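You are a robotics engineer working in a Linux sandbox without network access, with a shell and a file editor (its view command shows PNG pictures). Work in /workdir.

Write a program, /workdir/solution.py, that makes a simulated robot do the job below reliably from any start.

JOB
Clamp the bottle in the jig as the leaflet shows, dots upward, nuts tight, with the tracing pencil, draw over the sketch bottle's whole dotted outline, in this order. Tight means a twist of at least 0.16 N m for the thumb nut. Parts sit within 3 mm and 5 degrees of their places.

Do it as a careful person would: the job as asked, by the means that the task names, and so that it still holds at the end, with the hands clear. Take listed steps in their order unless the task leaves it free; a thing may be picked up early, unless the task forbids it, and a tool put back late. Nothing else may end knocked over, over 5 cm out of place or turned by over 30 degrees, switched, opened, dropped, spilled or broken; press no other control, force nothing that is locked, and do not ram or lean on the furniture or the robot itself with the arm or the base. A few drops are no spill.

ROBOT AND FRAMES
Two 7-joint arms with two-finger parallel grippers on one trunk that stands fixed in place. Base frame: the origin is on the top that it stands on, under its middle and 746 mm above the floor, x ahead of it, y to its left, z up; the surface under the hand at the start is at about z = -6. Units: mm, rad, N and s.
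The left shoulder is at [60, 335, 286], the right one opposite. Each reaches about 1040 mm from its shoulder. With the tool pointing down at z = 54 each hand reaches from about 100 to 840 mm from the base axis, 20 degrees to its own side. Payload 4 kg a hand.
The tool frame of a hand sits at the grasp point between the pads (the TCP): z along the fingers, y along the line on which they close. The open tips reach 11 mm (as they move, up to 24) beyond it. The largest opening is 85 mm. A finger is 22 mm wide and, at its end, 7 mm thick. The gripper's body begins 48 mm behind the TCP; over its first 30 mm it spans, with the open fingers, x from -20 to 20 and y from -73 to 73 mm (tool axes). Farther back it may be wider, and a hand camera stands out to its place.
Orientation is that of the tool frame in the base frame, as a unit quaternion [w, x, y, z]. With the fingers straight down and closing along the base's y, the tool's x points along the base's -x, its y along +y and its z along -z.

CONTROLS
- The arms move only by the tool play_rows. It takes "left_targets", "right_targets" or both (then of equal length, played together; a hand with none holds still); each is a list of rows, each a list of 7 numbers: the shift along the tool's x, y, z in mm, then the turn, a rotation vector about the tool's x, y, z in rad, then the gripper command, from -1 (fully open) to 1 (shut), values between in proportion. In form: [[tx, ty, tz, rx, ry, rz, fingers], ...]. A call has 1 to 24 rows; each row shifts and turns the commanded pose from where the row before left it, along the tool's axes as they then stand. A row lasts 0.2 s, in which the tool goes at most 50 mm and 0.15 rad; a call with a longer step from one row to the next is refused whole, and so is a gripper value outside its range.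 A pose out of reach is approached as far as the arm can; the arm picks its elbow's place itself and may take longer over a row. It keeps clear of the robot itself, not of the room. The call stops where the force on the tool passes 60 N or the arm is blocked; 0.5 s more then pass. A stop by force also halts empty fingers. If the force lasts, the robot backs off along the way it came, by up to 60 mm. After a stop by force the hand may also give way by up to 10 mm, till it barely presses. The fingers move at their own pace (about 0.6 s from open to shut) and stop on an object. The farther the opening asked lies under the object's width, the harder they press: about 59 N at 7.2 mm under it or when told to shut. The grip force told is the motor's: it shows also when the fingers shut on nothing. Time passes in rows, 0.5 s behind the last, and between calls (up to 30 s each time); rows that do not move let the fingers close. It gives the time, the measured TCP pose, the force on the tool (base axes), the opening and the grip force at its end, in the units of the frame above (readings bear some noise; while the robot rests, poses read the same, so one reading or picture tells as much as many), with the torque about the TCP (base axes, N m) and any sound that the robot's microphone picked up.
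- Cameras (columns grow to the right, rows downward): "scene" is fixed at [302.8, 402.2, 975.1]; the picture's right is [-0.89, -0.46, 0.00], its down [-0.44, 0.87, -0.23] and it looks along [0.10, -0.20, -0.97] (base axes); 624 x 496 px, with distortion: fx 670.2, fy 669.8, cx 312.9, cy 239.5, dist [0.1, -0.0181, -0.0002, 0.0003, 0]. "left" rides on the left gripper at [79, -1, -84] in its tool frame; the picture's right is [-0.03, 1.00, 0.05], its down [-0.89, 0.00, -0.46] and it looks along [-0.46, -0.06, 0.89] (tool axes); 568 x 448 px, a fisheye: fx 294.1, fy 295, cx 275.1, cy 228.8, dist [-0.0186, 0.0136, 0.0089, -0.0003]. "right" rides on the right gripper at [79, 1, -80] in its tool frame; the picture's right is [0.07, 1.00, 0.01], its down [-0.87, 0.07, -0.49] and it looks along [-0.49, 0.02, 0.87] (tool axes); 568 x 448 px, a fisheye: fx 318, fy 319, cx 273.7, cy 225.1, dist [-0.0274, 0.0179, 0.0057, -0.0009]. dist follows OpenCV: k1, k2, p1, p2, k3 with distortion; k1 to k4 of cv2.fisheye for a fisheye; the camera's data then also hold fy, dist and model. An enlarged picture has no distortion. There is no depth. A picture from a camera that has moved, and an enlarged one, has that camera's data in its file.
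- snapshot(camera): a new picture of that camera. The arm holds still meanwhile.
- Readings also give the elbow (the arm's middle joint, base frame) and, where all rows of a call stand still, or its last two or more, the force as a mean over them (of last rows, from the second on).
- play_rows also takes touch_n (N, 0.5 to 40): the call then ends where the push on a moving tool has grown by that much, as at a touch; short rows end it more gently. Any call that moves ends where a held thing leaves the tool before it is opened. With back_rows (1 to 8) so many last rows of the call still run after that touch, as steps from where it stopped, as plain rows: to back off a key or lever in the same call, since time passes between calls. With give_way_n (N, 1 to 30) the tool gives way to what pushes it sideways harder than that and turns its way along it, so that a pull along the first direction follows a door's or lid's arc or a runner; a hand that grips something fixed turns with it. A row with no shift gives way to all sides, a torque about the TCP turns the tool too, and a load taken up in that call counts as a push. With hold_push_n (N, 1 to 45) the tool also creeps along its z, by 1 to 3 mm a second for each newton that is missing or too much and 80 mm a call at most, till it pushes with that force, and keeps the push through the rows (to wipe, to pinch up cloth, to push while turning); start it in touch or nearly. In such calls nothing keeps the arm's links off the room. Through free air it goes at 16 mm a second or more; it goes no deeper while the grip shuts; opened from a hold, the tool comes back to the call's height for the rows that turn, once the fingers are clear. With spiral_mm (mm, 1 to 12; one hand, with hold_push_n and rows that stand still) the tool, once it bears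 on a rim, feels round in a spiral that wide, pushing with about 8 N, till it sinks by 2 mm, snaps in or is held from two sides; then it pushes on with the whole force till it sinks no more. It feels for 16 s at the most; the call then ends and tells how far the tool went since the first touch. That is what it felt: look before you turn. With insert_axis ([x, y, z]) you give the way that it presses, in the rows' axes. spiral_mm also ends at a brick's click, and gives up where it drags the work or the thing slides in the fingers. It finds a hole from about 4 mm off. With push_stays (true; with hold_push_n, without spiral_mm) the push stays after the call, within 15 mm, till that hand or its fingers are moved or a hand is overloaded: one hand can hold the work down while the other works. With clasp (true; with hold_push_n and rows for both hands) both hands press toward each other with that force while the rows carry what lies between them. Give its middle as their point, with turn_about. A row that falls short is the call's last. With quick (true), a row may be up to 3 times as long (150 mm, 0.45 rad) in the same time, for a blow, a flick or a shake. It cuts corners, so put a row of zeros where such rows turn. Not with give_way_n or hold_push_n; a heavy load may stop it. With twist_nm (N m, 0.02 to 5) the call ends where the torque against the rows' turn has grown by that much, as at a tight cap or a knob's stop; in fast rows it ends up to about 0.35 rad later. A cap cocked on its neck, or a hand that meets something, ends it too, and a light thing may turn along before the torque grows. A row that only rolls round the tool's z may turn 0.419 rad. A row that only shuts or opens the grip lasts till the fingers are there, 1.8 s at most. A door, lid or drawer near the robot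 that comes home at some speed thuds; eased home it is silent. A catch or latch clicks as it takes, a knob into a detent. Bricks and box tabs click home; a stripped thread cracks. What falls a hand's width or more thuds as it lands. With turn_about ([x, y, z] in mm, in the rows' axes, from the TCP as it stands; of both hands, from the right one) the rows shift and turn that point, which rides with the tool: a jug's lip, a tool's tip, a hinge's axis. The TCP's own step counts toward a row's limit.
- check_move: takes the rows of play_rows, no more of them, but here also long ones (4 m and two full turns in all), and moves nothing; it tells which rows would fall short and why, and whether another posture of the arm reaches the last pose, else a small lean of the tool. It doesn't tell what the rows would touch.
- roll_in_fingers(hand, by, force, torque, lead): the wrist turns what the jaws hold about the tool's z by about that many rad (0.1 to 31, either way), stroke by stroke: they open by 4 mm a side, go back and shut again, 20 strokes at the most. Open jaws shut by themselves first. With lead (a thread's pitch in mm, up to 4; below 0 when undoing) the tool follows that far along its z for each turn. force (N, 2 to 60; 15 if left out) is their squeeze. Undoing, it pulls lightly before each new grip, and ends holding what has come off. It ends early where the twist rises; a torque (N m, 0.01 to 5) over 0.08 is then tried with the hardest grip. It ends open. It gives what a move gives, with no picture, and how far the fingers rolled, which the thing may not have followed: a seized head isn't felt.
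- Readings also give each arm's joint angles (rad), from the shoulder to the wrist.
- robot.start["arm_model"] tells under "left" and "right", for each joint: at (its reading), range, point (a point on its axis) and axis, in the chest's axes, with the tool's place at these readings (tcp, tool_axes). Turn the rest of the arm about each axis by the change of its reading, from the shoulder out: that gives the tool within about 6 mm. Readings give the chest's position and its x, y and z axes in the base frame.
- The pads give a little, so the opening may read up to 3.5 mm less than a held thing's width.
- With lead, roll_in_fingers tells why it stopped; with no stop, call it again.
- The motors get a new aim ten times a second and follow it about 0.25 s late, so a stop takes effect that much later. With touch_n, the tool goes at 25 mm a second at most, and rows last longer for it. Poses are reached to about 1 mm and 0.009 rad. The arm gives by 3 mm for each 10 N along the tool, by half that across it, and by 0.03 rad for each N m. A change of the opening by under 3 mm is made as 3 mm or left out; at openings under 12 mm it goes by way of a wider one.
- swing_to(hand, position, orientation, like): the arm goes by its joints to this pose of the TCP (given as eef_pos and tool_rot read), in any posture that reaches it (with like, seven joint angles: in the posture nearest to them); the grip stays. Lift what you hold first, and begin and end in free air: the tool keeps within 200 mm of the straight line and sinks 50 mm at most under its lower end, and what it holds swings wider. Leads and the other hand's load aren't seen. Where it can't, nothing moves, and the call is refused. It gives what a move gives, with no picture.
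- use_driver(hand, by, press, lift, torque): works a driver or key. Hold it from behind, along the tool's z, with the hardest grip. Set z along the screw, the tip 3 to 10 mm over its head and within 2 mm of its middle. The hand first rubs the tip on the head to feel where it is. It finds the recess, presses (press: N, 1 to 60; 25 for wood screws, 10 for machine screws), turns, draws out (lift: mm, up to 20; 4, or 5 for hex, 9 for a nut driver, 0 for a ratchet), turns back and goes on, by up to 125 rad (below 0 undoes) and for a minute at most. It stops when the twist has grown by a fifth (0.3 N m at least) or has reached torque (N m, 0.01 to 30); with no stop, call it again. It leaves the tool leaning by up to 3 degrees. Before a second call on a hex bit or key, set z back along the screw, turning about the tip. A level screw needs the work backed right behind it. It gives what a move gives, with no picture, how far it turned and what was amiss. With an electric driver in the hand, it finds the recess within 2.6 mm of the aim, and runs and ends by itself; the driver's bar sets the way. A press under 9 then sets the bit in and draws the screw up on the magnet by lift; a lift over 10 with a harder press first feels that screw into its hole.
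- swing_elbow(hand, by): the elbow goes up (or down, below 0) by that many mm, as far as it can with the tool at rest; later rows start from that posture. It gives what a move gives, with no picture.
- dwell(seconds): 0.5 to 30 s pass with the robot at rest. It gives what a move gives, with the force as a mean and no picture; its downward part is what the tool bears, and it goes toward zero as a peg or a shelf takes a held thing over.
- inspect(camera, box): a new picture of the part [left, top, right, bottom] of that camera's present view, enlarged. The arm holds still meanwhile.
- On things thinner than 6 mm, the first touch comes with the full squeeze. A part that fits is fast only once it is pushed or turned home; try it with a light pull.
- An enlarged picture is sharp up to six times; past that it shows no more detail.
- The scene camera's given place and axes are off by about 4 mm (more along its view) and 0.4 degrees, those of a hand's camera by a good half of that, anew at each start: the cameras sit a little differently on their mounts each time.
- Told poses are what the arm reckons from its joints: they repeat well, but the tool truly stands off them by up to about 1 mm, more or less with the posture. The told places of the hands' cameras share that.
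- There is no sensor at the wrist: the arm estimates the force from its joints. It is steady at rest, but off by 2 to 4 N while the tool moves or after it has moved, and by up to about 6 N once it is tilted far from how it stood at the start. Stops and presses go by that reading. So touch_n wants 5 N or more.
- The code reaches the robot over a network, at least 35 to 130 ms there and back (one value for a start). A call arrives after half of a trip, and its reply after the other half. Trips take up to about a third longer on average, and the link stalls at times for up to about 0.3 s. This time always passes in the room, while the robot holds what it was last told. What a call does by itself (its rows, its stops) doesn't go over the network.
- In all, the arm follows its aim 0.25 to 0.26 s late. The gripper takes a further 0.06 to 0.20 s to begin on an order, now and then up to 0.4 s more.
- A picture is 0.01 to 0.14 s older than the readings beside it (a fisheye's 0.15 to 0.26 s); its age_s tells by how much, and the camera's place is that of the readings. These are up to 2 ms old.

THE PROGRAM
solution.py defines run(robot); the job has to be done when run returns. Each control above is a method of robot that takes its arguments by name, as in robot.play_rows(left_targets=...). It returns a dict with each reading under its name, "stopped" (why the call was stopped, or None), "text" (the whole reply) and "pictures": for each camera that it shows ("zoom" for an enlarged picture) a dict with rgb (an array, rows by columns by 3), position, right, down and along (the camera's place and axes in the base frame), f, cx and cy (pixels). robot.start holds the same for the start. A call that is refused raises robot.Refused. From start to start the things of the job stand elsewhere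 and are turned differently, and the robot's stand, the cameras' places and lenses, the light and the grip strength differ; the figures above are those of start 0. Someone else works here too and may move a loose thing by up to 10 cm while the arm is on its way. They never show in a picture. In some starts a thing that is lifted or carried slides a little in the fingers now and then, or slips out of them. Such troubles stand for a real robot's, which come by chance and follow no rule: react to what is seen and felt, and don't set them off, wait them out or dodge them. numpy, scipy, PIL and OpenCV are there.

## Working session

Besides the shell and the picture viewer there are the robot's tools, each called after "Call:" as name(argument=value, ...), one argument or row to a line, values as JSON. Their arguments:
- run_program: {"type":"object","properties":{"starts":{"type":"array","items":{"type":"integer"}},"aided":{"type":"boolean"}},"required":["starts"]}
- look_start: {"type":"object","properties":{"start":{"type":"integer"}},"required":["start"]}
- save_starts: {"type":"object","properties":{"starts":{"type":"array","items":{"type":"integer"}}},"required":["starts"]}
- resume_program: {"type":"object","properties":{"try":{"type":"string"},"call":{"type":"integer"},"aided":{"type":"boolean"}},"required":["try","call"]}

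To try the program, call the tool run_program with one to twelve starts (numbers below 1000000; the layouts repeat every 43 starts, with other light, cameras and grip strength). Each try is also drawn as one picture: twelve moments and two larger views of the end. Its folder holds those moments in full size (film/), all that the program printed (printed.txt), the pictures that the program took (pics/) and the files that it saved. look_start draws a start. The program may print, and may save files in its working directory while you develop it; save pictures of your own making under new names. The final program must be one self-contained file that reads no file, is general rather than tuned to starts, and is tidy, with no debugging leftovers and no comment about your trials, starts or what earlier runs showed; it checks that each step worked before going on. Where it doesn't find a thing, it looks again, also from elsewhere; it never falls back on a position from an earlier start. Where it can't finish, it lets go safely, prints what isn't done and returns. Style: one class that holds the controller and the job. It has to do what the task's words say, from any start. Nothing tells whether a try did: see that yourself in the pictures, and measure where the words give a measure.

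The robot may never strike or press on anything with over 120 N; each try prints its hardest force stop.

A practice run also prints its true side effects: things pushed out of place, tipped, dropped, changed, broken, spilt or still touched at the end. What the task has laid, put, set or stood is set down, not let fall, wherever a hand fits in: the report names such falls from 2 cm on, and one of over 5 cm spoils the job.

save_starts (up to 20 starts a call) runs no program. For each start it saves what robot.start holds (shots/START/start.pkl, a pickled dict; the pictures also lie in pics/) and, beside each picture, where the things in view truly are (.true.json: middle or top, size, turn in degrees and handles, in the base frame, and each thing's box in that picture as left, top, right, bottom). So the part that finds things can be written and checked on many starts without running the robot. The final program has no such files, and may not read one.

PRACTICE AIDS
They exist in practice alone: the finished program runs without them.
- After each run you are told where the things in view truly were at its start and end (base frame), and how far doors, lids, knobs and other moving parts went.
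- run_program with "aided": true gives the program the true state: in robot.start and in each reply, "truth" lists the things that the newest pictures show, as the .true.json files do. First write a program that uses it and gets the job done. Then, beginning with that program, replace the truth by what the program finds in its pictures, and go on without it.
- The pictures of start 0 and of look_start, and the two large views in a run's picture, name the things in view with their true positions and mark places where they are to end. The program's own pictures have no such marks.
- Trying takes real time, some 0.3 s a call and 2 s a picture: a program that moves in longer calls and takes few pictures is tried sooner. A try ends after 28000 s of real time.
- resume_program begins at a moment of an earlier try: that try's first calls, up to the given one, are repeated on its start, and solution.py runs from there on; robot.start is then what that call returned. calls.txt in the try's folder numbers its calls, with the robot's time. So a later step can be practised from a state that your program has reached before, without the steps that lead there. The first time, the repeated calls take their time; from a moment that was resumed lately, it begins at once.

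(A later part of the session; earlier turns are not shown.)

```bash
cd /workdir && cat src/c_fit.py src/e_arm.py src/f_robot.py
```

```text
# ---------------------------------------------------------------- fitting shapes to pictures

def hidden(points, eye, bodies):
    """Which points the bodies, as (solids, pose) pairs, screen from the eye."""
    screened = np.zeros(len(points), bool)
    for solids, pose in bodies:
        back = inverse(pose)
        local, local_eye = carried(back, points), carried(back, eye)
        for faces in solids:
            start = local @ faces[:, :3].T + faces[:, 3] + 0.15
            slope = (local_eye - local) @ faces[:, :3].T + 1e-9
            cut = -start / slope
            screened |= np.where(slope < 0, cut, 0).max(1).clip(0) < np.where(slope > 0, cut, 1).min(1)
    return screened


def outline(shape, eye):
    """Points and tangents of a shape's edges and of its silhouette from an eye in its own frame."""
    creases = shape["creases"]
    creases = creases[((eye - creases[:, :1]) * creases[:, 2:]).sum(-1).prod(1) < 0]
    points, tangents = [shape["edges"][:, :3], creases[:, 0]], [shape["edges"][:, 3:], creases[:, 1]]
    for frame, height, radius, slope in shape["rounds"]:
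        e = carried(inverse(frame), eye)
        cosine = (radius + slope * (e[2] - height)) / (np.hypot(e[0], e[1]) + 1e-9)
        ok = np.abs(cosine) < 0.98
        for side in (-1, 1):
            angle = np.arctan2(e[1], e[0]) + side * np.arccos(cosine[ok])
            out = np.outer(np.cos(angle), X) + np.outer(np.sin(angle), Y)
            points.append(carried(frame, out * radius[ok, None] + np.outer(height[ok], Z)))
            tangents.append(unit(out * slope[ok, None] + Z) @ frame[:3, :3].T)
    return np.vstack(points), np.vstack(tangents)


def edge_profiles(shape, pose, views, frame, reach, others, steps=15):
    """Contrast across the visible edges of a shape, sampled to reach mm on either side of them.

    Gives, for each edge point, the contrasts, the spacing of the samples in mm, and how far the edge
    moves for each part of a twist in frame.
    """
    found = [(np.zeros((0, 2 * steps + 1)), np.zeros(0), np.zeros((0, 6)))]
    for view in views:
        eye = view["pose"][:3, 3]
        points, tangents = outline(shape, carried(inverse(pose), eye))
        points, tangents = carried(pose, points), tangents @ pose[:3, :3].T
        across = np.cross(tangents, unit(points - eye))
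        ok = in_picture(view, project(view, points), 5) & (norm(across) > 0.2)
        ok[ok] = ~hidden(points[ok], eye, [(shape["solids"], pose), *view["screens"], *others])
        if not ok.any():
            continue
        points, tangents, across = points[ok], tangents[ok], unit(across[ok])
        pixels = project(view, points)
        along = unit(project(view, points + 0.1 * tangents) - pixels)
        per_mm = (project(view, points + 0.1 * across) - pixels) * 10
        per_mm -= along * (per_mm * along).sum(1, keepdims=True)
        scale = np.median(norm(per_mm))
        spacing = max(reach / steps, 0.3 / scale)
        blur = max(1.0, 0.8 * spacing * scale)
        line = pixels[:, None] + per_mm[:, None] * (np.arange(-steps, steps + 1) * spacing)[:, None]
        image = tones(view, blur)
        over, beside = blur * unit(per_mm)[:, None], 1.5 * blur * along[:, None]
        ahead = [sample(image, line + over + k * beside) for k in (-1, 0, 1)]
        behind = [sample(image, line - over + k * beside) for k in (-1, 0, 1)]
        contrast = norm(sum(ahead) - sum(behind)) / 3
        askew = norm(ahead[2] + behind[2] - ahead[0] - behind[0]) / 3
        lever = np.cross(points - frame[:3, 3], across)
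        found.append(((contrast - askew).clip(0), np.full(len(points), spacing),
                      np.hstack([across @ frame[:3, :3], lever @ frame[:3, :3]])))
    return [np.concatenate(part) for part in zip(*found)]


def search_pose(shape, pose, views, frame, spans, others=()):
    """The pose with the strongest edges among all twists in frame that stay within spans."""
    spans = np.asarray(spans, float)
    reach = norm(spans[:3]) + 0.5 * norm(spans[3:]) * shape["radius"]
    contrast, spacing, motion = edge_profiles(shape, pose, views, frame, reach, others, steps=24)
    if len(contrast) < 12:
        return pose
    some = slice(None, None, 1 + len(contrast) // 350)
    merit = np.pad(contrast / (contrast + 0.06), ((0, 0), (1, 1)))[some]
    counts = (25, 25, 25, 11, 11, 11) if np.count_nonzero(spans[:3]) < 3 else (17, 17, 17, 5, 5, 5)
    ranges = [np.linspace(-s, s, n) if s else [0.0] for s, n in zip(spans, counts)]
    twists = np.stack(np.meshgrid(*ranges), -1).reshape(-1, 6)
    cells = (twists @ (motion / spacing[:, None])[some].T + 25.5).astype(int).clip(0, 50)
    return nudged(pose, frame, twists[merit[np.arange(len(merit)), cells].sum(1).argmax()])


def nearest_edges(contrast, spacing):
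    """For each profile the offset in mm of its best peak near the middle, and that peak's contrast."""
    steps = contrast.shape[1] // 2
    left, middle, right = contrast[:, :-2], contrast[:, 1:-1], contrast[:, 2:]
    offsets = np.arange(1 - steps, steps)
    merit = np.where((middle >= left) & (middle > right), middle / (middle + 0.08), 0)
    best = np.arange(len(contrast)), (merit * np.exp(-2 * (offsets / steps) ** 2)).argmax(1)
    bend = np.minimum(left[best] + right[best] - 2 * middle[best], -1e-9)
    fraction = (0.5 * (left[best] - right[best]) / bend).clip(-0.5, 0.5)
    return (offsets[best[1]] + fraction) * spacing, np.where(merit[best] > 0, middle[best], 0)


def refine_pose(shape, pose, views, frame, slack, others=(), reaches=(2.0, 1.2, 1.0)):
    """Least-squares fit to the nearest edges; slack is how much each part of a twist in frame may give.

    Gives the pose and its support: the share of the visible edges that the pictures show, taken
    along the frame's x or y, whichever is less.
    """
    stiffness = 1 / np.maximum(slack, 1e-7) ** 2
    total, support = np.zeros(6), 0.0
    for reach in reaches:
        contrast, spacing, motion = edge_profiles(shape, pose, views, frame, reach, others)
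        if len(contrast) < 12:
            return pose, 0.0
        offset, strength = nearest_edges(contrast, spacing)
        noise = np.maximum(3 * spacing, shape["vague"])
        twist = np.zeros(6)
        for width in (3, 2, 1, 1):
            miss = (offset - motion @ twist) / (width * noise)
            weight = strength ** 2 / (strength ** 2 + 0.04 ** 2) / (1 + miss ** 2) ** 2 / (2 * noise) ** 2
            normal = (motion.T * weight) @ motion + np.diag(stiffness)
            twist = np.linalg.solve(normal, motion.T @ (weight * offset) - stiffness * total)
        pose, total = nudged(pose, frame, twist), total + twist
        met = (np.abs(offset - motion @ twist) < 1.7 * noise) & (strength > 0.035)
        support = min(np.average(met, weights=motion[:, axis] ** 2 + 1e-6) for axis in (0, 1))
    return pose, float(support)


# ---------------------------------------------------------------- the arms' reach and clearance

def arm_description(start, hand):
    """Lengths, limits and senses of an arm, from the model that the robot gives."""
    model = start["arm_model"][hand]
    chest = shift(*start["chest position"])
    chest[:3, :3] = np.transpose(start["chest axes"])
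    points = carried(chest, model["point"])
    tool = shift(*start[hand + "_eef_pos"])
    tool[:3, :3] = Rotation.from_quat(np.roll(start[hand + "_tool_rot"], -1)).as_matrix()
    arm = dict(shoulder=np.append(points[0, :2], points[1, 2]), upper=norm(points[3] - points[1]),
               fore=norm(points[5] - points[3]), hand=norm(tool[:3, 3] - points[5]),
               limits=np.array(model["range"])[:, 1], roll_zero=0.0,
               roll_sense=np.sign(chest[:3, :3] @ model["axis"][6] @ tool[:3, 2]),
               mount=inverse(tool) @ told_camera_pose(start["pictures"][hand]))
    hinge = tool[:3, :3].T @ np.cross(points[5] - points[3], tool[:3, 2])
    arm["roll_zero"] = model["at"][6] + arm["roll_sense"] * np.arctan2(hinge[1], hinge[0])
    return arm


def posture(arm, tool):
    """How the arm stands, elbow up, at a tool pose: its elbow, wrist, last joint and reach to spare in mm."""
    wrist = tool[:3, 3] - arm["hand"] * tool[:3, 2]
    line = wrist - arm["shoulder"]
    upper, fore, span = arm["upper"], arm["fore"], norm(line)
    folded = np.sqrt(upper ** 2 + fore ** 2 + 2 * upper * fore * np.cos(arm["limits"][3]))
    foot = np.clip((upper ** 2 - fore ** 2 + span ** 2) / (2 * span), -upper, upper)
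    upward = unit(Z - line * line[2] / span ** 2)
    elbow = arm["shoulder"] + foot * line / span + np.sqrt(upper ** 2 - foot ** 2) * upward
    forearm = unit(wrist - elbow)
    hinge = tool[:3, :3].T @ np.cross(forearm, tool[:3, 2])
    if hinge @ tool[:3, :3].T @ np.cross(upward, line) < 0:
        hinge = -hinge
    bend = np.arccos(np.clip(forearm @ tool[:3, 2], -1, 1))
    return dict(elbow=elbow, wrist=wrist, bend=bend,
                roll=wrapped(arm["roll_zero"] - arm["roll_sense"] * np.arctan2(hinge[1], hinge[0])),
                spare=min(span - folded, upper + fore - span, 300 * (arm["limits"][5] - bend)))


def beads(a, b, radius, spacing=25.0):
    """Spheres (x, y, z, radius) in a row from a to b."""
    centres = np.linspace(a, b, int(norm(np.subtract(b, a)) / spacing) + 2)
    return np.column_stack([centres, np.full(len(centres), radius)])


def trunk_spheres(arms):
    """The robot's own stand: its foot, bracket and mast, and the columns under the shoulders."""
    foot = [beads(p, p + 60 * Z, 15) for p in circle(0 * Z, 42, 16)[:, :3]]
    columns = [beads(arm["shoulder"] * [1, 1, 0], arm["shoulder"], 52) for arm in arms]
    return np.vstack([*foot, *columns, beads((30, 0, 100), (-100, 0, 100), 25),
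                      beads((30, 0, 125), (-210, 0, 800), 22)])


def arm_spheres(arm, tool, elbow):
    wrist = tool[:3, 3] - arm["hand"] * tool[:3, 2]
    hand = [((0, 0, -arm["hand"]), (0, 0, -100), 55), ((0, -42, -55), (0, 42, -55), 34), ((0, -14, 2), (0, 14, 2), 23),
            ((45, 0, -155), (72, 0, -102), 46)]
    return np.vstack([beads(arm["shoulder"], elbow, 60, 40), beads(elbow, wrist, 55, 40),
                      *[beads(*carried(tool, [a, b]), radius, 35) for a, b, radius in hand]])


def solid_clearance(solids, pose, spheres):
    """The least distance in mm between convex solids and spheres."""
    if not len(spheres):
        return np.inf
    faces = np.vstack(solids)
    outside = carried(inverse(pose), spheres[:, :3]) @ faces[:, :3].T + faces[:, 3]
    firsts = np.cumsum([0] + [len(solid) for solid in solids[:-1]])
    return (np.maximum.reduceat(outside, firsts, axis=1).min(1) - spheres[:, 3]).min()


def clearance(arm, tool, opening, spheres):
    """The least distance in mm from the hand and the forearm to the spheres, up to 80."""
    stand = posture(arm, tool)
    centres, radii = spheres[:, :3], spheres[:, 3]

    def from_link(a, b):
        share = ((centres - a) @ (b - a) / norm(b - a) ** 2).clip(0, 1)
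        return norm(centres - a - np.outer(share, b - a)) - radii

    near = spheres[from_link(stand["wrist"], tool[:3, 3]) < 180]
    return min(80.0, from_link(stand["elbow"], stand["wrist"]).min(initial=np.inf) - 48,
               solid_clearance(hand_solids(round(opening)), tool, near))


def spin_and_lean(tool):
    """A tool's turn split into its yaw and the rotation vector that leans it from straight down."""
    axis = np.cross(-Z, tool[:3, 2])
    lean = unit(axis) * np.arctan2(norm(axis), -tool[2, 2])
    return yaw_of(turn(-lean) @ tool), lean


def sweep(arm, start, goal, roll):
    """Poses, a row apart, that swing the wrist round the shoulder and keep the last joint (now at roll) in range."""
    def coordinates(tool):
        x, y, z = posture(arm, tool)["wrist"] - arm["shoulder"]
        spin, lean = spin_and_lean(tool)
        return np.array([np.arctan2(y, x), np.hypot(x, y), z, spin, *lean])

    def pose_at(c):
        wrist = arm["shoulder"] + [c[1] * np.cos(c[0]), c[1] * np.sin(c[0]), c[2]]
        return shift(*wrist) @ turn(c[4:]) @ pointing_down(0, 0, -arm["hand"], c[3])

    first = coordinates(start)
    change = coordinates(goal) - first
    needed = change[0] - arm["roll_sense"] * (posture(arm, goal)["roll"] - roll)
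    change[3] = needed + wrapped(change[3] - needed)
    coarse = [pose_at(first + change * t) for t in np.linspace(0, 1, 9)]
    count = int(8 * (np.array([gap(a, b) for a, b in zip(coarse, coarse[1:])]) / [42, 0.135]).max()) + 1
    return [pose_at(first + change * t) for t in np.arange(1, count + 1) / count]


def within_reach(arm, tool, spare=15.0):
    """The tool pose, drawn in toward the shoulder if it lies too far out."""
    line = posture(arm, tool)["wrist"] - arm["shoulder"]
    radius = np.sqrt(max((arm["upper"] + arm["fore"] - spare) ** 2 - line[2] ** 2, 0))
    return shift(*unit(line[:2]) * min(0, radius - norm(line[:2]))) @ tool


def at_radius(arm, tool, radius):
    """The tool pose with its wrist at that distance from the shoulder's axis."""
    line = (posture(arm, tool)["wrist"] - arm["shoulder"])[:2]
    return shift(*unit(line) * (radius - norm(line))) @ tool


def at_height(pose, z):
    return shift(z=z - pose[2, 3]) @ pose


class Trouble(Exception):
    """A step didn't work."""


class SketchingJob:
    """The controller of both arms, and the job that it does with them."""

    def __init__(self, robot):
        self.robot = robot
        self.reading = robot.start
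        self.arms = {hand: arm_description(robot.start, hand) for hand in HANDS}
        self.mounts = {hand: self.arms[hand]["mount"] for hand in HANDS}
        self.grips = dict.fromkeys(HANDS, -1.0)
        self.aims = {hand: self.tool(hand) for hand in HANDS}
        self.trunk = trunk_spheres(self.arms.values())
        self.table = -6.0
        self.poses = {}
        self.held = {}
        self.homes = {}
        self.fitted = []
        self.lost = {}
        self.busy = None

    # ------------------------------------------------------------ readings and moves

    def tool(self, hand):
        pose = shift(*self.reading[hand + "_eef_pos"])
        pose[:3, :3] = Rotation.from_quat(np.roll(self.reading[hand + "_tool_rot"], -1)).as_matrix()
        return pose

    def opening(self, hand):
        return self.reading[hand + "_opening"]

    def force(self, hand):
        return np.array(self.reading[hand + "_wrist_force"])

    def rest(self, seconds=0.5):
        self.reading = self.robot.dwell(seconds=seconds)

    def rows(self, hand, poses):
        steps = [inverse(a) @ b for a, b in zip(poses, poses[1:])]
        return [[*map(float, step[:3, 3]), *map(float, rotation_vector(step)), self.grips[hand]] for step in steps]

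    def play(self, hand, rows, **options):
        self.reading = self.robot.play_rows(**{hand + "_targets": rows}, **options)
        return self.reading["stopped"]

    def line(self, start, goal, step, turn_step=0.14):
        """Poses, one row apart, on the straight way from start to goal."""
        distance, angle = gap(start, goal)
        count = int(max(distance / step, angle / turn_step)) + 1
        change = inverse(start) @ goal
        return [start @ shift(*(change[:3, 3] * t)) @ turn(rotation_vector(change) * t)
                for t in np.arange(1, count + 1) / count]

    def follow(self, hand, poses, **options):
        """Plays poses that lie one row apart; gives the reason for a stop, or None."""
        for first in range(0, len(poses), 24):
            part = poses[first:first + 24]
            stopped = self.play(hand, self.rows(hand, [self.aims[hand], *part]), **options)
            distance, angle = gap(self.tool(hand), part[-1])
            if stopped or distance > 12 or angle > 0.08:
                self.aims[hand] = self.tool(hand)
                return stopped or "the arm fell short"
            self.aims[hand] = shift(*0.4 * (self.tool(hand) - part[-1])[:3, 3]) @ part[-1]
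        return None

    def move(self, hand, goal, step=30.0, turn_step=0.14, **options):
        return self.follow(hand, self.line(self.aims[hand], goal, step, turn_step), **options)

    def reaches(self, hand, poses):
        """Whether the robot says that the hand can go through the poses from where it is."""
        some = [poses[int(i)] for i in np.linspace(len(poses) - 1, 0, min(len(poses), 24))[::-1]]
        reply = self.robot.check_move(**{hand + "_targets": self.rows(hand, [self.aims[hand], *some])})
        return "fall short" not in reply["text"]

    def joints(self, hand):
        return self.reading[hand + "_joint angles"]

    def set_fingers(self, hand, opening):
        self.grips[hand] = float(np.clip(1 - 2 * opening / 85, -1, 1))
        self.play(hand, [[0.0] * 6 + [self.grips[hand]]])

    # ------------------------------------------------------------ pictures

    def view(self, camera, picture):
        """A picture with its camera's pose and the parts of the hand that screen it."""
        view = dict(picture, camera=camera, pose=told_camera_pose(picture), screens=[])
        if camera in HANDS:
            view["tool"] = view["pose"] @ inverse(self.arms[camera]["mount"])
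            view["pose"] = view["tool"] @ self.mounts[camera]
            view["screens"] = [(hand_solids(round(self.opening(camera)))[:7], view["tool"])]
        return view

    def lens(self, camera):
        """The camera's whole field as it stands now, without a new picture."""
        view = self.view(camera, self.robot.start["pictures"][camera])
        if camera in HANDS:
            view["pose"] = self.tool(camera) @ self.mounts[camera]
        return view

    def enlarge_box(self, camera, box):
        return self.view(camera, self.robot.inspect(camera=camera, box=[int(b) for b in box])["pictures"]["zoom"])

    def enlarge(self, camera, points, margin=8.0):
        """An enlarged view of the points with margin mm around them, or None if they are out of sight."""
        lens, points = self.lens(camera), np.atleast_2d(points)
        pixels = project(lens, points)
        pad = max(margin * lens["f"] / norm(points - lens["pose"][:3, 3]).mean(), 10)
        low = np.maximum(pixels.min(0) - pad, 0)
        high = np.minimum(pixels.max(0) + pad, lens["rgb"].shape[1::-1])
        return self.enlarge_box(camera, [*low, *high]) if (high - low).min() >= 16 else None

    def calibrate(self, hand):
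        """Finds how the hand's camera really sits, from where it sees the open pads; tells whether it could."""
        pads = pads_shape()
        halves = [pads["skin"][side * pads["skin"][:, 1] > 0] for side in (-1, 1)]
        views = [dict(self.enlarge(hand, carried(self.tool(hand), half), 11), screens=[]) for half in halves]
        tool = views[0]["tool"]
        frame = tool @ shift(10, 0, -8) @ turn(-0.6 * Y)
        seen = search_pose(pads, tool, views, frame, [7, 7, 12, 0, 0, 0])
        seen = search_pose(pads, seen, views, frame, [2, 2, 3, 0, 0, 0])
        seen, support = refine_pose(pads, seen, views, frame, [5, 5, 5, 0.005, 0.001, 0.005], reaches=(1.2, 0.8, 0.6))
        if support > 0.8:
            self.mounts[hand] = inverse(seen) @ tool @ self.mounts[hand]
        return support > 0.8
```

```bash
cd /workdir && cat src/g_plan.py src/h_look.py
```

```text
    # ------------------------------------------------------------ planning and travel

    def kit_spheres(self, without=()):
        """Points on all things that stand on the table, as spheres."""
        points = [carried(pose, SHAPES[name]["skin"]) for name, pose in self.poses.items() if name not in without]
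        radii = [8.0 if name == LEAFLET else 0.5 for name in self.poses if name not in without]
        return np.vstack([self.trunk, *[np.column_stack([p, np.full(len(p), r)]) for p, r in zip(points, radii)]])

    def other_arm(self, hand):
        other = HANDS[hand == "left"]
        return arm_spheres(self.arms[other], self.tool(other), self.reading[other + "_elbow"])

    def wall_room(self, stand):
        """How far, in mm, the wrist and a high elbow keep from the wall behind the leaflet and from what hangs on it."""
        if LEAFLET not in self.poses:
            return np.inf
        wrist, elbow = carried(inverse(self.poses[LEAFLET]), [stand["wrist"], stand["elbow"]])
        return min(80 - wrist[1], max(90 - elbow[1], 570 - elbow[2], elbow[0]))

    def margin(self, hand, tool, opening, spheres):
        """How comfortable a tool pose is: below 0 it can't be taken, and 30 is as good as any."""
        arm = self.arms[hand]
        stand = posture(arm, tool)
        margin = min(30, stand["spare"] - 4, 80 * (arm["limits"][6] - 0.08 - abs(stand["roll"])), self.wall_room(stand),
                     2 * (carried(tool, HAND_CORNERS)[:, 2].min() - self.table - 8))
        return margin if margin < 0 else min(margin, 4 * clearance(arm, tool, opening, spheres) - 2)

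    def approach_margin(self, hand, tool, opening, spheres, rise):
        """The least margin on the way straight down to a tool pose from rise mm above it."""
        margin = np.inf
        for height in (0, rise / 3, rise):
            margin = min(margin, self.margin(hand, shift(z=height) @ tool, opening, spheres))
            if margin < 0:
                break
        return margin

    def route(self, hand, goal):
        """The roomiest of a few ways up, round and down to a goal, as legs of poses, and its clearance."""
        arm, start = self.arms[hand], self.aims[hand]
        spheres = np.vstack([self.kit_spheres(), self.other_arm(hand)])
        name, in_hand = self.held.get(hand, (None, None))
        hang = carried(in_hand, SHAPES[name]["skin"])[:, 2].max() if name else 25

        def room(tool):
            load = solid_clearance(SHAPES[name]["solids"], tool @ in_hand, spheres) if name else np.inf
            stand = posture(arm, tool)
            return min(clearance(arm, tool, self.opening(hand), spheres), load, 25 + self.wall_room(stand),
                       10 * stand["spare"], 500 * (arm["limits"][6] - abs(stand["roll"])))

        best, low = ([], -np.inf), self.table + 155 + hang
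        for height, radius in itertools.product((low, low + 70, self.table + 320 + hang), (None, 320, 250, 480)):
            stops = [within_reach(arm, at_height(pose, max(height, pose[2, 3]))) for pose in (start, goal)]
            if radius:
                stops[1:1] = [at_radius(arm, pose, radius) for pose in stops]
            rolls = [self.joints(hand)[6]] + [posture(arm, pose)["roll"] for pose in stops[1:]]
            across = [pose for a, b, roll in zip(stops, stops[1:], rolls) for pose in sweep(arm, a, b, roll)]
            least = min(map(room, across[:-1]), default=np.inf)
            if least > best[1]:
                best = self.line(start, stops[0], 45) + across + self.line(stops[-1], goal, 40), least
            if least > min(22, room(stops[0]) - 2, room(stops[-1]) - 2):
                break
        return best

    def travel(self, hand, goal):
        """Takes the hand through free air to a goal above the table."""
        distance, angle = gap(self.aims[hand], goal)
        poses, room = (self.line(self.aims[hand], goal, 30), np.inf) if distance < 15 and angle < 0.15 else self.route(hand, goal)
        if room < 3:
            raise Trouble(f"there is no clear way for the {hand} hand")
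        for first in range(0, len(poses), 12):
            if self.follow(hand, poses[first:first + 12]):
                self.straighten(hand)
                raise Trouble(f"the {hand} hand was stopped on its way")
            self.straighten(hand)
            self.check_hold(hand)

    def straighten(self, hand, beyond=60.0):
        """Brings an elbow that has swung aside back up, as the plans expect it."""
        drop = posture(self.arms[hand], self.tool(hand))["elbow"] - self.reading[hand + "_elbow"]
        if norm(drop) > beyond:
            self.reading = self.robot.swing_elbow(hand=hand, by=float(max(drop[2], 10)))

    def choose_home(self, hand):
        """A waiting place for the hand, away from the work and out of the scene camera's way."""
        arm, leaflet = self.arms[hand], self.poses[LEAFLET]
        area = carried(leaflet, [(x, y, 20) for x in np.linspace(-420, 440, 16) for y in np.linspace(-420, -10, 8)])
        eye = told_camera_pose(self.robot.start["pictures"]["scene"])[:3, 3]
        rays = unit(area - eye)
        farthest = max(460, *[carried(inverse(leaflet), a["shoulder"])[0] + 40 for a in self.arms.values()])
        now = np.arctan2(*(self.aims[hand][:2, 3] - arm["shoulder"][:2])[::-1])
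        options = []
        for azimuth in np.linspace(-2.3, 2.3, 24):
            x, y = arm["shoulder"][:2] + 330 * np.array([np.cos(azimuth), np.sin(azimuth)])
            home = pointing_down(x, y, self.table + 250, azimuth)
            spheres = arm_spheres(arm, home, posture(arm, home)["elbow"])
            screened = (norm(np.cross(rays[:, None], spheres[:, :3] - eye)) < spheres[:, 3]).any(1).mean()
            crowded = np.mean(norm(area[:, :2] - [x, y]) < 240)
            if carried(inverse(leaflet), home[:3, 3])[0] < farthest and clearance(arm, home, 85, self.kit_spheres()) > 40:
                options.append((screened + 2 * crowded + 0.03 * abs(azimuth - now), azimuth, home))
        for _, _, home in sorted(options):
            if self.wall_room(posture(arm, home)) > 0 and self.route(hand, home)[1] > 15:
                return home
        return self.aims[hand]

    def go_home(self, hand):
        if hand not in self.homes:
            self.homes[hand] = self.choose_home(hand)
        if gap(self.aims[hand], self.homes[hand])[0] > 20:
            self.travel(hand, self.homes[hand])

    def seats(self, name):
        """The poses that a part may take in the jig, and how far above them its way in begins."""
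        crosswise = (np.pi / 2, -np.pi / 2)
        if name in NUTS:
            side = HOLE_OFFSET * NUT_SIDES[name]
            poses, rise = [flat_pose(STUD_X, side, THREAD_TOP, a) for a in np.arange(12) * np.pi / 6], 30
        else:
            poses, rise = {
                BELLY_CHOCK: ([flat_pose(PEG_X, 0, PLATE_TOP, a) for a in crosswise], 45),
                NECK_CHOCK: ([flat_pose(STUD_X, 0, PLATE_TOP, a) for a in crosswise], 95),
                BAR: ([flat_pose(STUD_X, 0, BAR_IN_JIG, a) for a in crosswise], 55),
                BOTTLE: ([shift(z=BOTTLE_IN_JIG)], 75),
                PENCIL: ([flat_pose(33, 0, BOTTLE_IN_JIG + 20, a) for a in np.arange(12) * np.pi / 6], 50),
            }[name]
        return [self.poses[JIG] @ pose for pose in poses], rise

    def work_margin(self, hand, name, tool, rise, spheres):
        """The least margin of the tool while it sets a thing in the jig or draws with it."""
        opening, further = SHAPES[name]["width"] + 10, []
        if name == PENCIL:
            further = [nudged(tool, self.poses[JIG], [x, y, 0, 0, 0, 0]) for x in (-28, 28) for y in (-18, 18)]
        margin = self.approach_margin(hand, tool, opening, spheres, rise)
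        return margin if margin < 0 else min([margin, *[self.margin(hand, pose, opening, spheres) for pose in further]])

    def plan(self, name, pose, places, rise, hands=HANDS):
        """The best way to bring a thing from a pose to one of the places: its merit, hand, grip, gape and place."""
        shape = SHAPES[name]
        around = self.kit_spheres(without=[name, {BOTTLE: REST, PENCIL: PENCIL_BLOCK}.get(name)])
        beside = self.kit_spheres(without=[name, JIG, *self.fitted])
        best = dict(merit=-np.inf)
        for (cost, grip), hand in itertools.product(shape["grips"], hands):
            cost += 3 * (hand != self.busy)
            if 30 - cost <= best["merit"]:
                continue
            taking, gape = max((self.approach_margin(hand, pose @ grip, shape["width"] + gape, around, 45) * share, gape)
                               for gape, share in ((20, 1.0), (9, 0.6)))
            for place in places:
                if taking < 0 or taking - cost <= best["merit"]:
                    break
                margin = min(taking, self.work_margin(hand, name, place @ grip, rise, beside))
                if margin >= 0 and margin - cost > best["merit"]:
                    best = dict(merit=margin - cost, hand=hand, grip=grip, gape=gape, place=place)
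        return best

    def strokes(self, hand, name):
        """Ways for a hand to turn a nut: the least margin, a cost, and tool poses in the jig's frame along the stroke."""
        arm, jig, around = self.arms[hand], self.poses[JIG], self.kit_spheres(without=[JIG, *self.fitted])
        on_nut = shift(STUD_X, HOLE_OFFSET * NUT_SIDES[name], NUT_IN_JIG) @ SHAPES[name]["grips"][0][1]
        middle = -arm["roll_sense"] * posture(arm, jig @ on_nut)["roll"]
        poses = [on_nut @ turn((middle + 0.3 * step) * Z) for step in range(-8, 9)]
        margins = [self.approach_margin(hand, jig @ pose, 36, around, 22) for pose in poses]
        for steps, cost, spacing in ((8, 0, 2), (4, 9, 2), (2, 18, 1)):
            for first in range(0, 17 - steps, spacing):
                part = slice(first, first + steps + 1)
                yield min(margins[part]), cost + 1.2 * abs(first + steps / 2 - 8) + 2 * (hand != self.busy), poses[part]

    def plan_screwing(self, name):
        """The best way to turn a nut with one hand while the other blocks the base: the hands, stroke and blocking pose."""
        jig, kit = self.poses[JIG], self.kit_spheres(without=[JIG])
        options = [(*stroke, hand, helper) for hand, helper in (HANDS, HANDS[::-1]) for stroke in self.strokes(hand, name)]
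        best = dict(merit=-np.inf)
        for turning, cost, stroke, hand, helper in sorted(options, key=lambda option: option[1] - option[0]):
            if turning < 0 or turning - cost <= best["merit"] + 2:
                continue
            arm, tools = self.arms[hand], [jig @ pose for pose in (shift(z=85) @ stroke[0], *stroke[::2])]
            elbow, aside = posture(arm, tools[1])["elbow"], unit(np.cross(Z, tools[0][:3, 3] - arm["shoulder"]))
            spheres = np.vstack([kit, *[arm_spheres(arm, tool, elbow + swing * aside) + [0, 0, 0, 12]
                                        for tool, swing in zip(tools, np.linspace(-60, 60, len(tools)))]])
            for more, pose in blocking_poses(NUT_SIDES[name]):
                if turning - cost - more <= best["merit"]:
                    break
                margin = min(turning, self.approach_margin(helper, jig @ pose, 0, spheres, 30))
                if margin >= 0 and margin - cost - more > best["merit"]:
                    best = dict(merit=margin - cost - more, hand=hand, helper=helper, stroke=stroke, block=pose)
        return best

    # ------------------------------------------------------------ close looks

    def bodies(self, without):
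        """The solids and poses of the things that may screen another one."""
        poses = dict(self.poses, **{name: self.tool(hand) @ pose for hand, (name, pose) in self.held.items()})
        return [(SHAPES[name]["solids"], pose) for name, pose in poses.items() if name not in (without, REST)]

    def move_record(self, name, pose):
        """Notes a thing's new pose, and that of what rides on it or stands under it."""
        change = pose @ inverse(self.poses.get(name, pose))
        for other in self.fitted if name == JIG else []:
            self.poses[other] = change @ self.poses[other]
        self.poses[name] = pose

    def sight(self, hand, name, details=(), tilt=0.0):
        """Fits a thing close to where it is thought to be; tells whether it is there."""
        shape, pose, others = SHAPES[name], self.poses[name], self.bodies(name)
        view = self.enlarge(hand, carried(pose, shape["skin"]), 14)
        if view is None:
            return False
        pose = search_pose(shape, pose, [view], level(pose), [11, 11, 0, 0, 0, 4 / max(shape["radius"], 40)], others)
        pose = search_pose(shape, pose, [view], level(pose), [2, 2, 3, 0, 0, 0.01], others)
        pose, support = refine_pose(shape, pose, [view], level(pose), [3, 3, 2, tilt, tilt, 0.05], others)
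        self.note("sight", name, round(support, 2), (inverse(self.poses[name]) @ pose)[:3, 3], np.degrees(rotation_vector(inverse(self.poses[name]) @ pose)))
        if support < 0.55:
            return False
        closer = self.enlarge(hand, carried(pose, details)) if len(details) else None
        if closer:
            before = pose
            pose, support = refine_pose(shape, pose, [closer], pose @ shift(*np.mean(details, 0)),
                                  [0.5, 0.5, 0, 0, 0, 0.002], others, reaches=(1.0, 0.8))
            self.note("  closer", round(support, 2), (inverse(before) @ pose)[:3, 3])
        self.move_record(name, pose)
        return True

    def watch(self, hand, name, details=()):
        """Looks at a thing till it is seen at rest; tells whether it is still about where it was thought to be."""
        first, last = self.poses[name], None
        for _ in range(6):
            self.rest(0.7)
            if not self.sight(hand, name, details if last is not None else ()):
                self.search(name)
                return False
            if last is not None and gap(last, self.poses[name])[0] < 1.0:
                break
            last = self.poses[name]
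        return gap(first, self.poses[name])[0] < 14

    def check_hold(self, hand):
        if hand in self.held and self.opening(hand) < SHAPES[self.held[hand][0]]["width"] * 0.35:
            name, in_hand = self.held.pop(hand)
            self.lost[name] = self.tool(hand) @ in_hand
            raise Trouble(f"the {name} slipped out of the fingers")

    def fit_in_hand(self, hand):
        """Finds how the held thing sits in the fingers."""
        self.check_hold(hand)
        name, expected = self.held[hand]
        shape = SHAPES[name]
        view = self.enlarge(hand, carried(self.tool(hand) @ expected, shape["skin"]), 10)
        tool, fits = view["tool"], []
        for spans in ([1.5, 0, 1.5, 0, 0.02, 0], [10, 0, 10, 0, 0.2, 0]):
            pose = search_pose(shape, tool @ expected, [view], tool, spans)
            fits.append(refine_pose(shape, pose, [view], tool, [2, 1, 2, 0.01, 0.03, 0.01]))
        pose, support = fits[fits[1][1] > fits[0][1] + 0.08]
        self.note("in hand", name, [round(f[1], 2) for f in fits], (inverse(tool) @ pose)[:3, 3] - expected[:3, 3], np.degrees(rotation_vector(inverse(tool) @ pose @ inverse(expected))))
        if support < 0.5:
            raise Trouble(f"the {name} doesn't sit in the fingers as it should")
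        self.held[hand] = name, inverse(tool) @ pose
```

```bash
cd /workdir && cat src/i_job.py dev/x_job.py dev/exp_head.py dev/build.sh dev/spy.py dev/offplan.py
```

```text
    # ------------------------------------------------------------ taking and setting down

    def use(self, hand):
        """Clears the other hand away before this one sets to work."""
        if self.busy not in (hand, None):
            self.go_home(self.busy)
        self.busy = hand

    def settle(self, hand, goal, within=0.3):
        """Moves to a goal close by. The joints stick in very small moves, so it backs off before each correction."""
        for _ in range(5):
            self.move(hand, goal, 12)
            self.rest()
            if norm((goal - self.tool(hand))[:3, 3] * [1, 1, 0.4]) < within:
                return
            self.move(hand, shift(1.2, 1.2, 2) @ goal)
        self.move(hand, goal)

    def wriggle(self, hand, width, force=8.0):
        """Presses the held thing down in a small spiral till it slips on."""
        self.play(hand, [[0.0] * 6 + [self.grips[hand]]] * 2, hold_push_n=force, spiral_mm=width,
                  insert_axis=[float(v) for v in -self.tool(hand)[2, :3]])
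        self.aims[hand] = self.tool(hand)

    def feel(self, hand, goal, force=10.0):
        """Moves slowly toward a goal till something is touched; gives how far above the goal the tool ends."""
        self.move(hand, goal, 4, touch_n=force)
        return self.tool(hand)[2, 3] - goal[2, 3]

    def rise(self, hand, height, step=15.0):
        self.move(hand, within_reach(self.arms[hand], shift(z=height) @ self.aims[hand], 4), step)

    def take(self, name, plan):
        """Picks a thing up as planned; tells whether it is in the hand."""
        hand, grip, width = plan["hand"], plan["grip"], SHAPES[name]["width"]
        self.use(hand)
        self.set_fingers(hand, width + plan["gape"])
        planned = self.poses[name]
        self.travel(hand, within_reach(self.arms[hand], shift(z=85) @ planned @ grip))
        if not self.watch(hand, name):
            return False
        if name in (*NUTS, PENCIL):
            self.poses[name] = self.poses[name] @ turn((yaw_of(planned) - yaw_of(self.poses[name])) * Z)
        goal = self.poses[name] @ grip
        if self.feel(hand, shift(z=45) @ goal) > 3 or self.feel(hand, goal) > 3:
            self.rise(hand, 60)
            raise Trouble(f"something is in the way of the {name}")
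        self.settle(hand, goal, 0.35 if name in NUTS else 0.8)
        self.set_fingers(hand, 0)
        self.rest()
        if abs(self.opening(hand) - width) > 3:
            self.set_fingers(hand, width + plan["gape"])
            self.rise(hand, 60)
            return False
        self.held[hand] = name, inverse(self.tool(hand)) @ self.poses.pop(name)
        self.rise(hand, 45, 8)
        self.check_hold(hand)
        return True

    def fetch(self, name):
        """Picks a thing up in a grip that suits its place in the jig; gives the hand, and that place in the jig's frame."""
        for _ in range(6):
            plan = self.plan(name, self.poses[name], *self.seats(name))
            self.note("plan", name, plan["merit"], plan.get("hand"), plan.get("gape"))
            if "hand" not in plan:
                raise Trouble(f"the {name} is out of reach")
            if self.take(name, plan):
                return plan["hand"], inverse(self.poses[JIG]) @ plan["place"]
        raise Trouble(f"the {name} couldn't be picked up")

    def let_go(self, hand, clear=60.0):
        name, in_hand = self.held.pop(hand)
        self.poses[name] = self.tool(hand) @ in_hand
        self.set_fingers(hand, self.opening(hand) + 10)
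        self.rise(hand, clear, 10)

    def holding_at(self, hand, seat):
        """The tool pose that brings the held thing to a pose in the jig's frame."""
        return self.poses[JIG] @ seat @ inverse(self.held[hand][1])

    def bring_over(self, hand, seat, height, details=()):
        """Measures the jig and the held thing, and brings that to the height above the table, over its seat."""
        over = at_height(seat, height)
        for _ in range(3):
            tool = shift(z=70) @ self.holding_at(hand, over)
            spheres = np.vstack([self.kit_spheres(), self.other_arm(hand)])
            lookouts = [within_reach(self.arms[hand], shift(z=max(0, 60 - height)) @ tool @ shift(y=y)) for y in (-35, 35)]
            self.travel(hand, max(lookouts, key=lambda pose: self.margin(hand, pose, self.opening(hand), spheres)))
            if self.watch(hand, JIG, details):
                break
        else:
            raise Trouble("the jig base isn't at rest")
        self.fit_in_hand(hand)
        above = self.holding_at(hand, over)
        self.move(hand, within_reach(self.arms[hand], at_height(above, self.aims[hand][2, 3] - 10)), 20)
        self.feel(hand, shift(z=8) @ above)
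        self.fit_in_hand(hand)
        self.settle(hand, self.holding_at(hand, over))

    # ------------------------------------------------------------ building the jig

    def mount(self, name):
        """Sets a chock, the bottle, the clamp bar or a nut in its place."""
        hand, seat = self.fetch(name)
        entry = {BELLY_CHOCK: PEG_TOP, BOTTLE: BOTTLE_IN_JIG + 22}.get(name, STUD_TOP)
        sides = [NUT_SIDES[name]] if name in NUTS else [] if name == BOTTLE else [-1, 1]
        self.bring_over(hand, seat, entry + 4, [(seat[0, 3], side * HOLE_OFFSET, z) for side in sides for z in (entry - 16, entry)])
        left = self.feel(hand, shift(z=-3) @ self.holding_at(hand, seat), 8) - 3
        if left > 4:
            self.wriggle(hand, 1.5)
            left = (self.tool(hand) - self.holding_at(hand, seat))[2, 3]
        self.rest()
        self.note("left", left, (inverse(self.poses[JIG]) @ self.tool(hand) @ self.held[hand][1])[:3, 3], self.force(hand))
        if left > 4:
            raise Trouble("stuck")
        self.let_go(hand, 85)
        self.rest()
        self.poses[name] = self.poses[JIG] @ seat
        self.sight(hand, name, tilt=0.03)
        self.fitted.append(name)

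    def block_jig(self, hand, pose):
        """Stands the shut fingers beside the base, which is so light that it would turn with a nut."""
        self.use(hand)
        self.travel(hand, within_reach(self.arms[hand], shift(z=110) @ self.poses[JIG] @ pose))
        if not self.watch(hand, JIG):
            raise Trouble("the jig base has moved")
        self.set_fingers(hand, 0)
        if any(self.feel(hand, shift(z=height) @ self.poses[JIG] @ pose) > 3 for height in (30, 0)):
            self.rise(hand, 80)
            raise Trouble("something is in the way beside the jig base")

    def twist(self, hand):
        """The twist in N m with which the nut between the open fingers resists being turned further."""
        self.set_fingers(hand, 0)
        torques = []
        for _ in range(4):
            self.move(hand, self.aims[hand] @ turn(0.03 * Z))
            self.rest()
            torques.append(self.reading[hand + "_torque"][2])
        self.set_fingers(hand, 36)
        self.rest()
        self.note("twist", torques, self.reading[hand + "_torque"][2])
        return np.mean(torques[1:]) - self.reading[hand + "_torque"][2]

    def screw(self, name):
        """Runs a nut down its stud and tightens it."""
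        plan = self.plan_screwing(name)
        if "hand" not in plan:
            raise Trouble(f"there is no room to turn the {name}")
        hand, helper, stroke = plan["hand"], plan["helper"], plan["stroke"]
        self.note("screw", hand, plan["merit"], len(stroke), plan["block"][:3, 3])
        self.block_jig(helper, plan["block"])
        self.busy = hand
        self.set_fingers(hand, 44)
        self.travel(hand, within_reach(self.arms[hand], shift(z=75) @ self.poses[JIG] @ stroke[0]))
        if not self.watch(hand, name):
            raise Trouble(f"the {name} isn't on its stud")
        first, last = [self.poses[JIG] @ pose for pose in (stroke[0], shift(z=-1.5) @ stroke[-1])]
        first[:2, 3] = last[:2, 3] = self.poses[name][:2, 3]
        self.set_fingers(hand, 36)
        if any(self.feel(hand, shift(z=height) @ first) > 3 for height in (22, 0)):
            raise Trouble(f"something is in the way of the {name}")
        self.settle(hand, first)
        for _ in range(8 + int(60 / gap(first, last)[1])):
            self.set_fingers(hand, 0)
            stopped = self.move(hand, last, turn_step=0.105, twist_nm=0.33)
            self.note("stroke", round(gap(first, self.tool(hand))[1], 2), self.reading[hand + "_torque"], self.force(hand))
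            self.set_fingers(hand, 36)
            self.move(hand, first)
            self.straighten(hand, 130)
            if stopped and self.twist(hand) > 0.26:
                break
        self.rise(hand, 75)
        self.poses[name] = at_height(self.poses[name], self.poses[JIG][2, 3] + NUT_IN_JIG)
        self.rest()
        self.sight(hand, name, tilt=0.03)
        self.go_home(hand)
        self.busy = helper
        self.rise(helper, 100)
class Aided(SketchingJob):
    def note(s,*a):s.robot.note(*a)
    def search(s,name):
        s.rest(2);s.robot.snapshot(camera='scene');T=list(s.robot.truth);s.robot.snapshot(camera=s.busy);T+=s.robot.truth
        c=[true_pose(t) for t in T if t['name'] in name];s.note('search',name,len(c))
        s.move_record(name,min(c,key=lambda P:norm(P[:3,3]-s.poses[name][:3,3])))
def run(robot):
    robot=Spy(robot);j=Aided(robot);N=robot.note
    set_truth(j,lay.truth(layout_of(robot.start)))
    for h in HANDS:j.calibrate(h)
    for h in HANDS:j.go_home(h)
    for n in(BELLY_CHOCK,NECK_CHOCK,BOTTLE,BAR,*NUTS):j.mount(n)
    save_state(j,'nuts.pkl')
    for n in NUTS:j.screw(n)
    save_state(j,'tight.pkl')


import sys, pickle
sys.path.insert(0, '/workdir/dev')
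from spy import Spy
np.set_printoptions(precision=2, suppress=True, linewidth=200)
import lay
def layout_of(start):
    tr=start['truth']
    def key(t):return (t['name'],round(t['centre'][0]),round(t['centre'][1]))
    def score(i):
        T=lay.truth(i);return sum(any(t['name']==u['name'] and abs(np.subtract(t['centre'][:2],u['centre'][:2])).max()<3 for u in T) for t in tr)
    return max(range(43),key=score)
def true_pose(t):
    x,y,z=t['centre'];a=np.radians(t['yaw']);n=t['name'];f=t['foot_top_z'][0]
    if n=='sketch bottle':return flat_pose(x,y,z,a-np.pi/2)
    if n in('belly chock','neck chock','clamp bar'):return flat_pose(x,y,f,a+np.pi/2)
    return flat_pose(x,y,f,a)
def set_truth(j,T):
    nuts=list(NUTS)
    for t in T:
        n=t['name'];P=true_pose(t)
        if n=='thumb nut':
            if nuts:j.poses[nuts.pop(0)]=P
        elif n=='sketching leaflet':j.poses[LEAFLET]=P@shift(0,-t['size'][1]/2)
        elif n in SHAPES and n!=REST:j.poses[n]=P
    if BOTTLE in j.poses:j.poses[REST]=j.poses[BOTTLE]
    j.table=j.poses[JIG][2,3]
def resumed(cls,robot,run):
    st=pickle.load(open(f'/workdir/runs/{run}','rb'));j=cls.__new__(cls);now=robot.start
    robot.start=st.pop('start');x=st.pop('x');vars(j).update(st);j.robot=robot;j.rest()
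    j.aims={h:j.tool(h) for h in HANDS};return j,x
def save_state(j,name,x=None):
    j.rest();j.robot.note('saved',name);pickle.dump({k:v for k,v in vars(j).items() if k not in('robot',)}|{'start':j.robot.start,'x':x},open(name,'wb'))
class Noted(SketchingJob):
    def note(s,*a):s.robot.note(*a)
#!/bin/sh
# build.sh [experiment.py]: library + experiment, or the plain program
cd /workdir
if [ -n "$1" ]; then cat $(ls src/*.py | grep -v z_run) dev/exp_head.py "$1" > solution.py; else cat src/*.py > solution.py; fi
python3 -m py_compile solution.py && rm -rf __pycache__
import json,time,os,glob,numpy as np
class Spy:
    """dev-only proxy: logs every call, its reply and the picture file it made"""
    def __init__(s,robot):
        s._r=robot;s.start=robot.start;s.Refused=robot.Refused;s._f=open('spy.jsonl','w');s._n=0;s._t=time.time();s.truth=robot.start.get('truth')
        s._log('start',{},robot.start)
    def _log(s,name,kw,r):
        d={k:v for k,v in r.items() if k not in('pictures',)}
        if 'left_eef_pos' in d:d.pop('text',None)
        if r.get('truth'):s.truth=r['truth']
        if r.get('pictures'):
            fs=sorted(glob.glob('pics/*.png'),key=lambda f:int(f[5:].split('_')[0]))
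            if fs:
                d['file']=fs[-1]
                for p in r['pictures'].values():p['file']=fs[-1]
        s._f.write(json.dumps({'n':s._n,'real':round(time.time()-s._t,1),'call':name,'kw':kw,'r':d},default=lambda o:o.tolist() if hasattr(o,'tolist') else str(o))+'\n');s._f.flush()
    def note(s,*a):
        s._f.write(json.dumps({'n':s._n,'note':' '.join(str(x) for x in a)})+'\n');s._f.flush()
    def __getattr__(s,name):
        f=getattr(s._r,name)
        def g(**kw):
            s._n+=1
            try:r=f(**kw)
            except s._r.Refused as e:
                s._log(name,kw,{'refused':str(e)});raise
            s._log(name,kw,r);return r
        return g
import sys,pickle,time;sys.path.insert(0,'/workdir/dev')
from vz import *
G=lib();globals().update(G)
np.set_printoptions(precision=2,suppress=True,linewidth=200)
import lay
exec(open('/workdir/dev/exp_head.py').read().split('import lay')[1])
class Fake:
    def __init__(s,i):s.start=pickle.load(open(f'/workdir/shots/{i}/start.pkl','rb'))
def job(i):
    j=SketchingJob(Fake(i));j.reading=dict(j.reading);set_truth(j,lay.truth(i));return j
def put(j,h,T):
    j.aims[h]=T;p=posture(j.arms[h],T);j.reading[h+'_eef_pos']=T[:3,3];j.reading[h+'_tool_rot']=np.roll(Rotation.from_matrix(T[:3,:3]).as_quat(),1)
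    j.reading[h+'_elbow']=p['elbow'];j.reading[h+'_joint angles']=[0]*6+[p['roll']]
if __name__=='__main__':
  for i in map(int,sys.argv[1:]) if sys.argv[1:] else range(43):
    t=time.time();j=job(i);out=[]
    for h in HANDS:
        H=j.choose_home(h);out.append('stay' if H is j.aims[h] else '%4.1f'%yaw_of(H));put(j,h,H)
    for n in(BELLY_CHOCK,NECK_CHOCK,BOTTLE,BAR,*NUTS,PENCIL):
        if n not in j.poses:out.append('   ???  ');continue
        p=j.plan(n,j.poses[n],*j.seats(n))
        if 'hand' not in p:out.append('  NONE  ');j.poses[n]=j.seats(n)[0][0]
        else:
            out.append('%s%3.0f/%.1f'%(p['hand'][0].upper() if p['gape']>10 else p['hand'][0],p['merit'],np.arccos(min(1,-p['grip'][2,2]))));j.poses[n]=p['place'];j.busy=p['hand']
        j.fitted.append(n)
    print('%2d'%i,*out,'%.0fs'%(time.time()-t))
```

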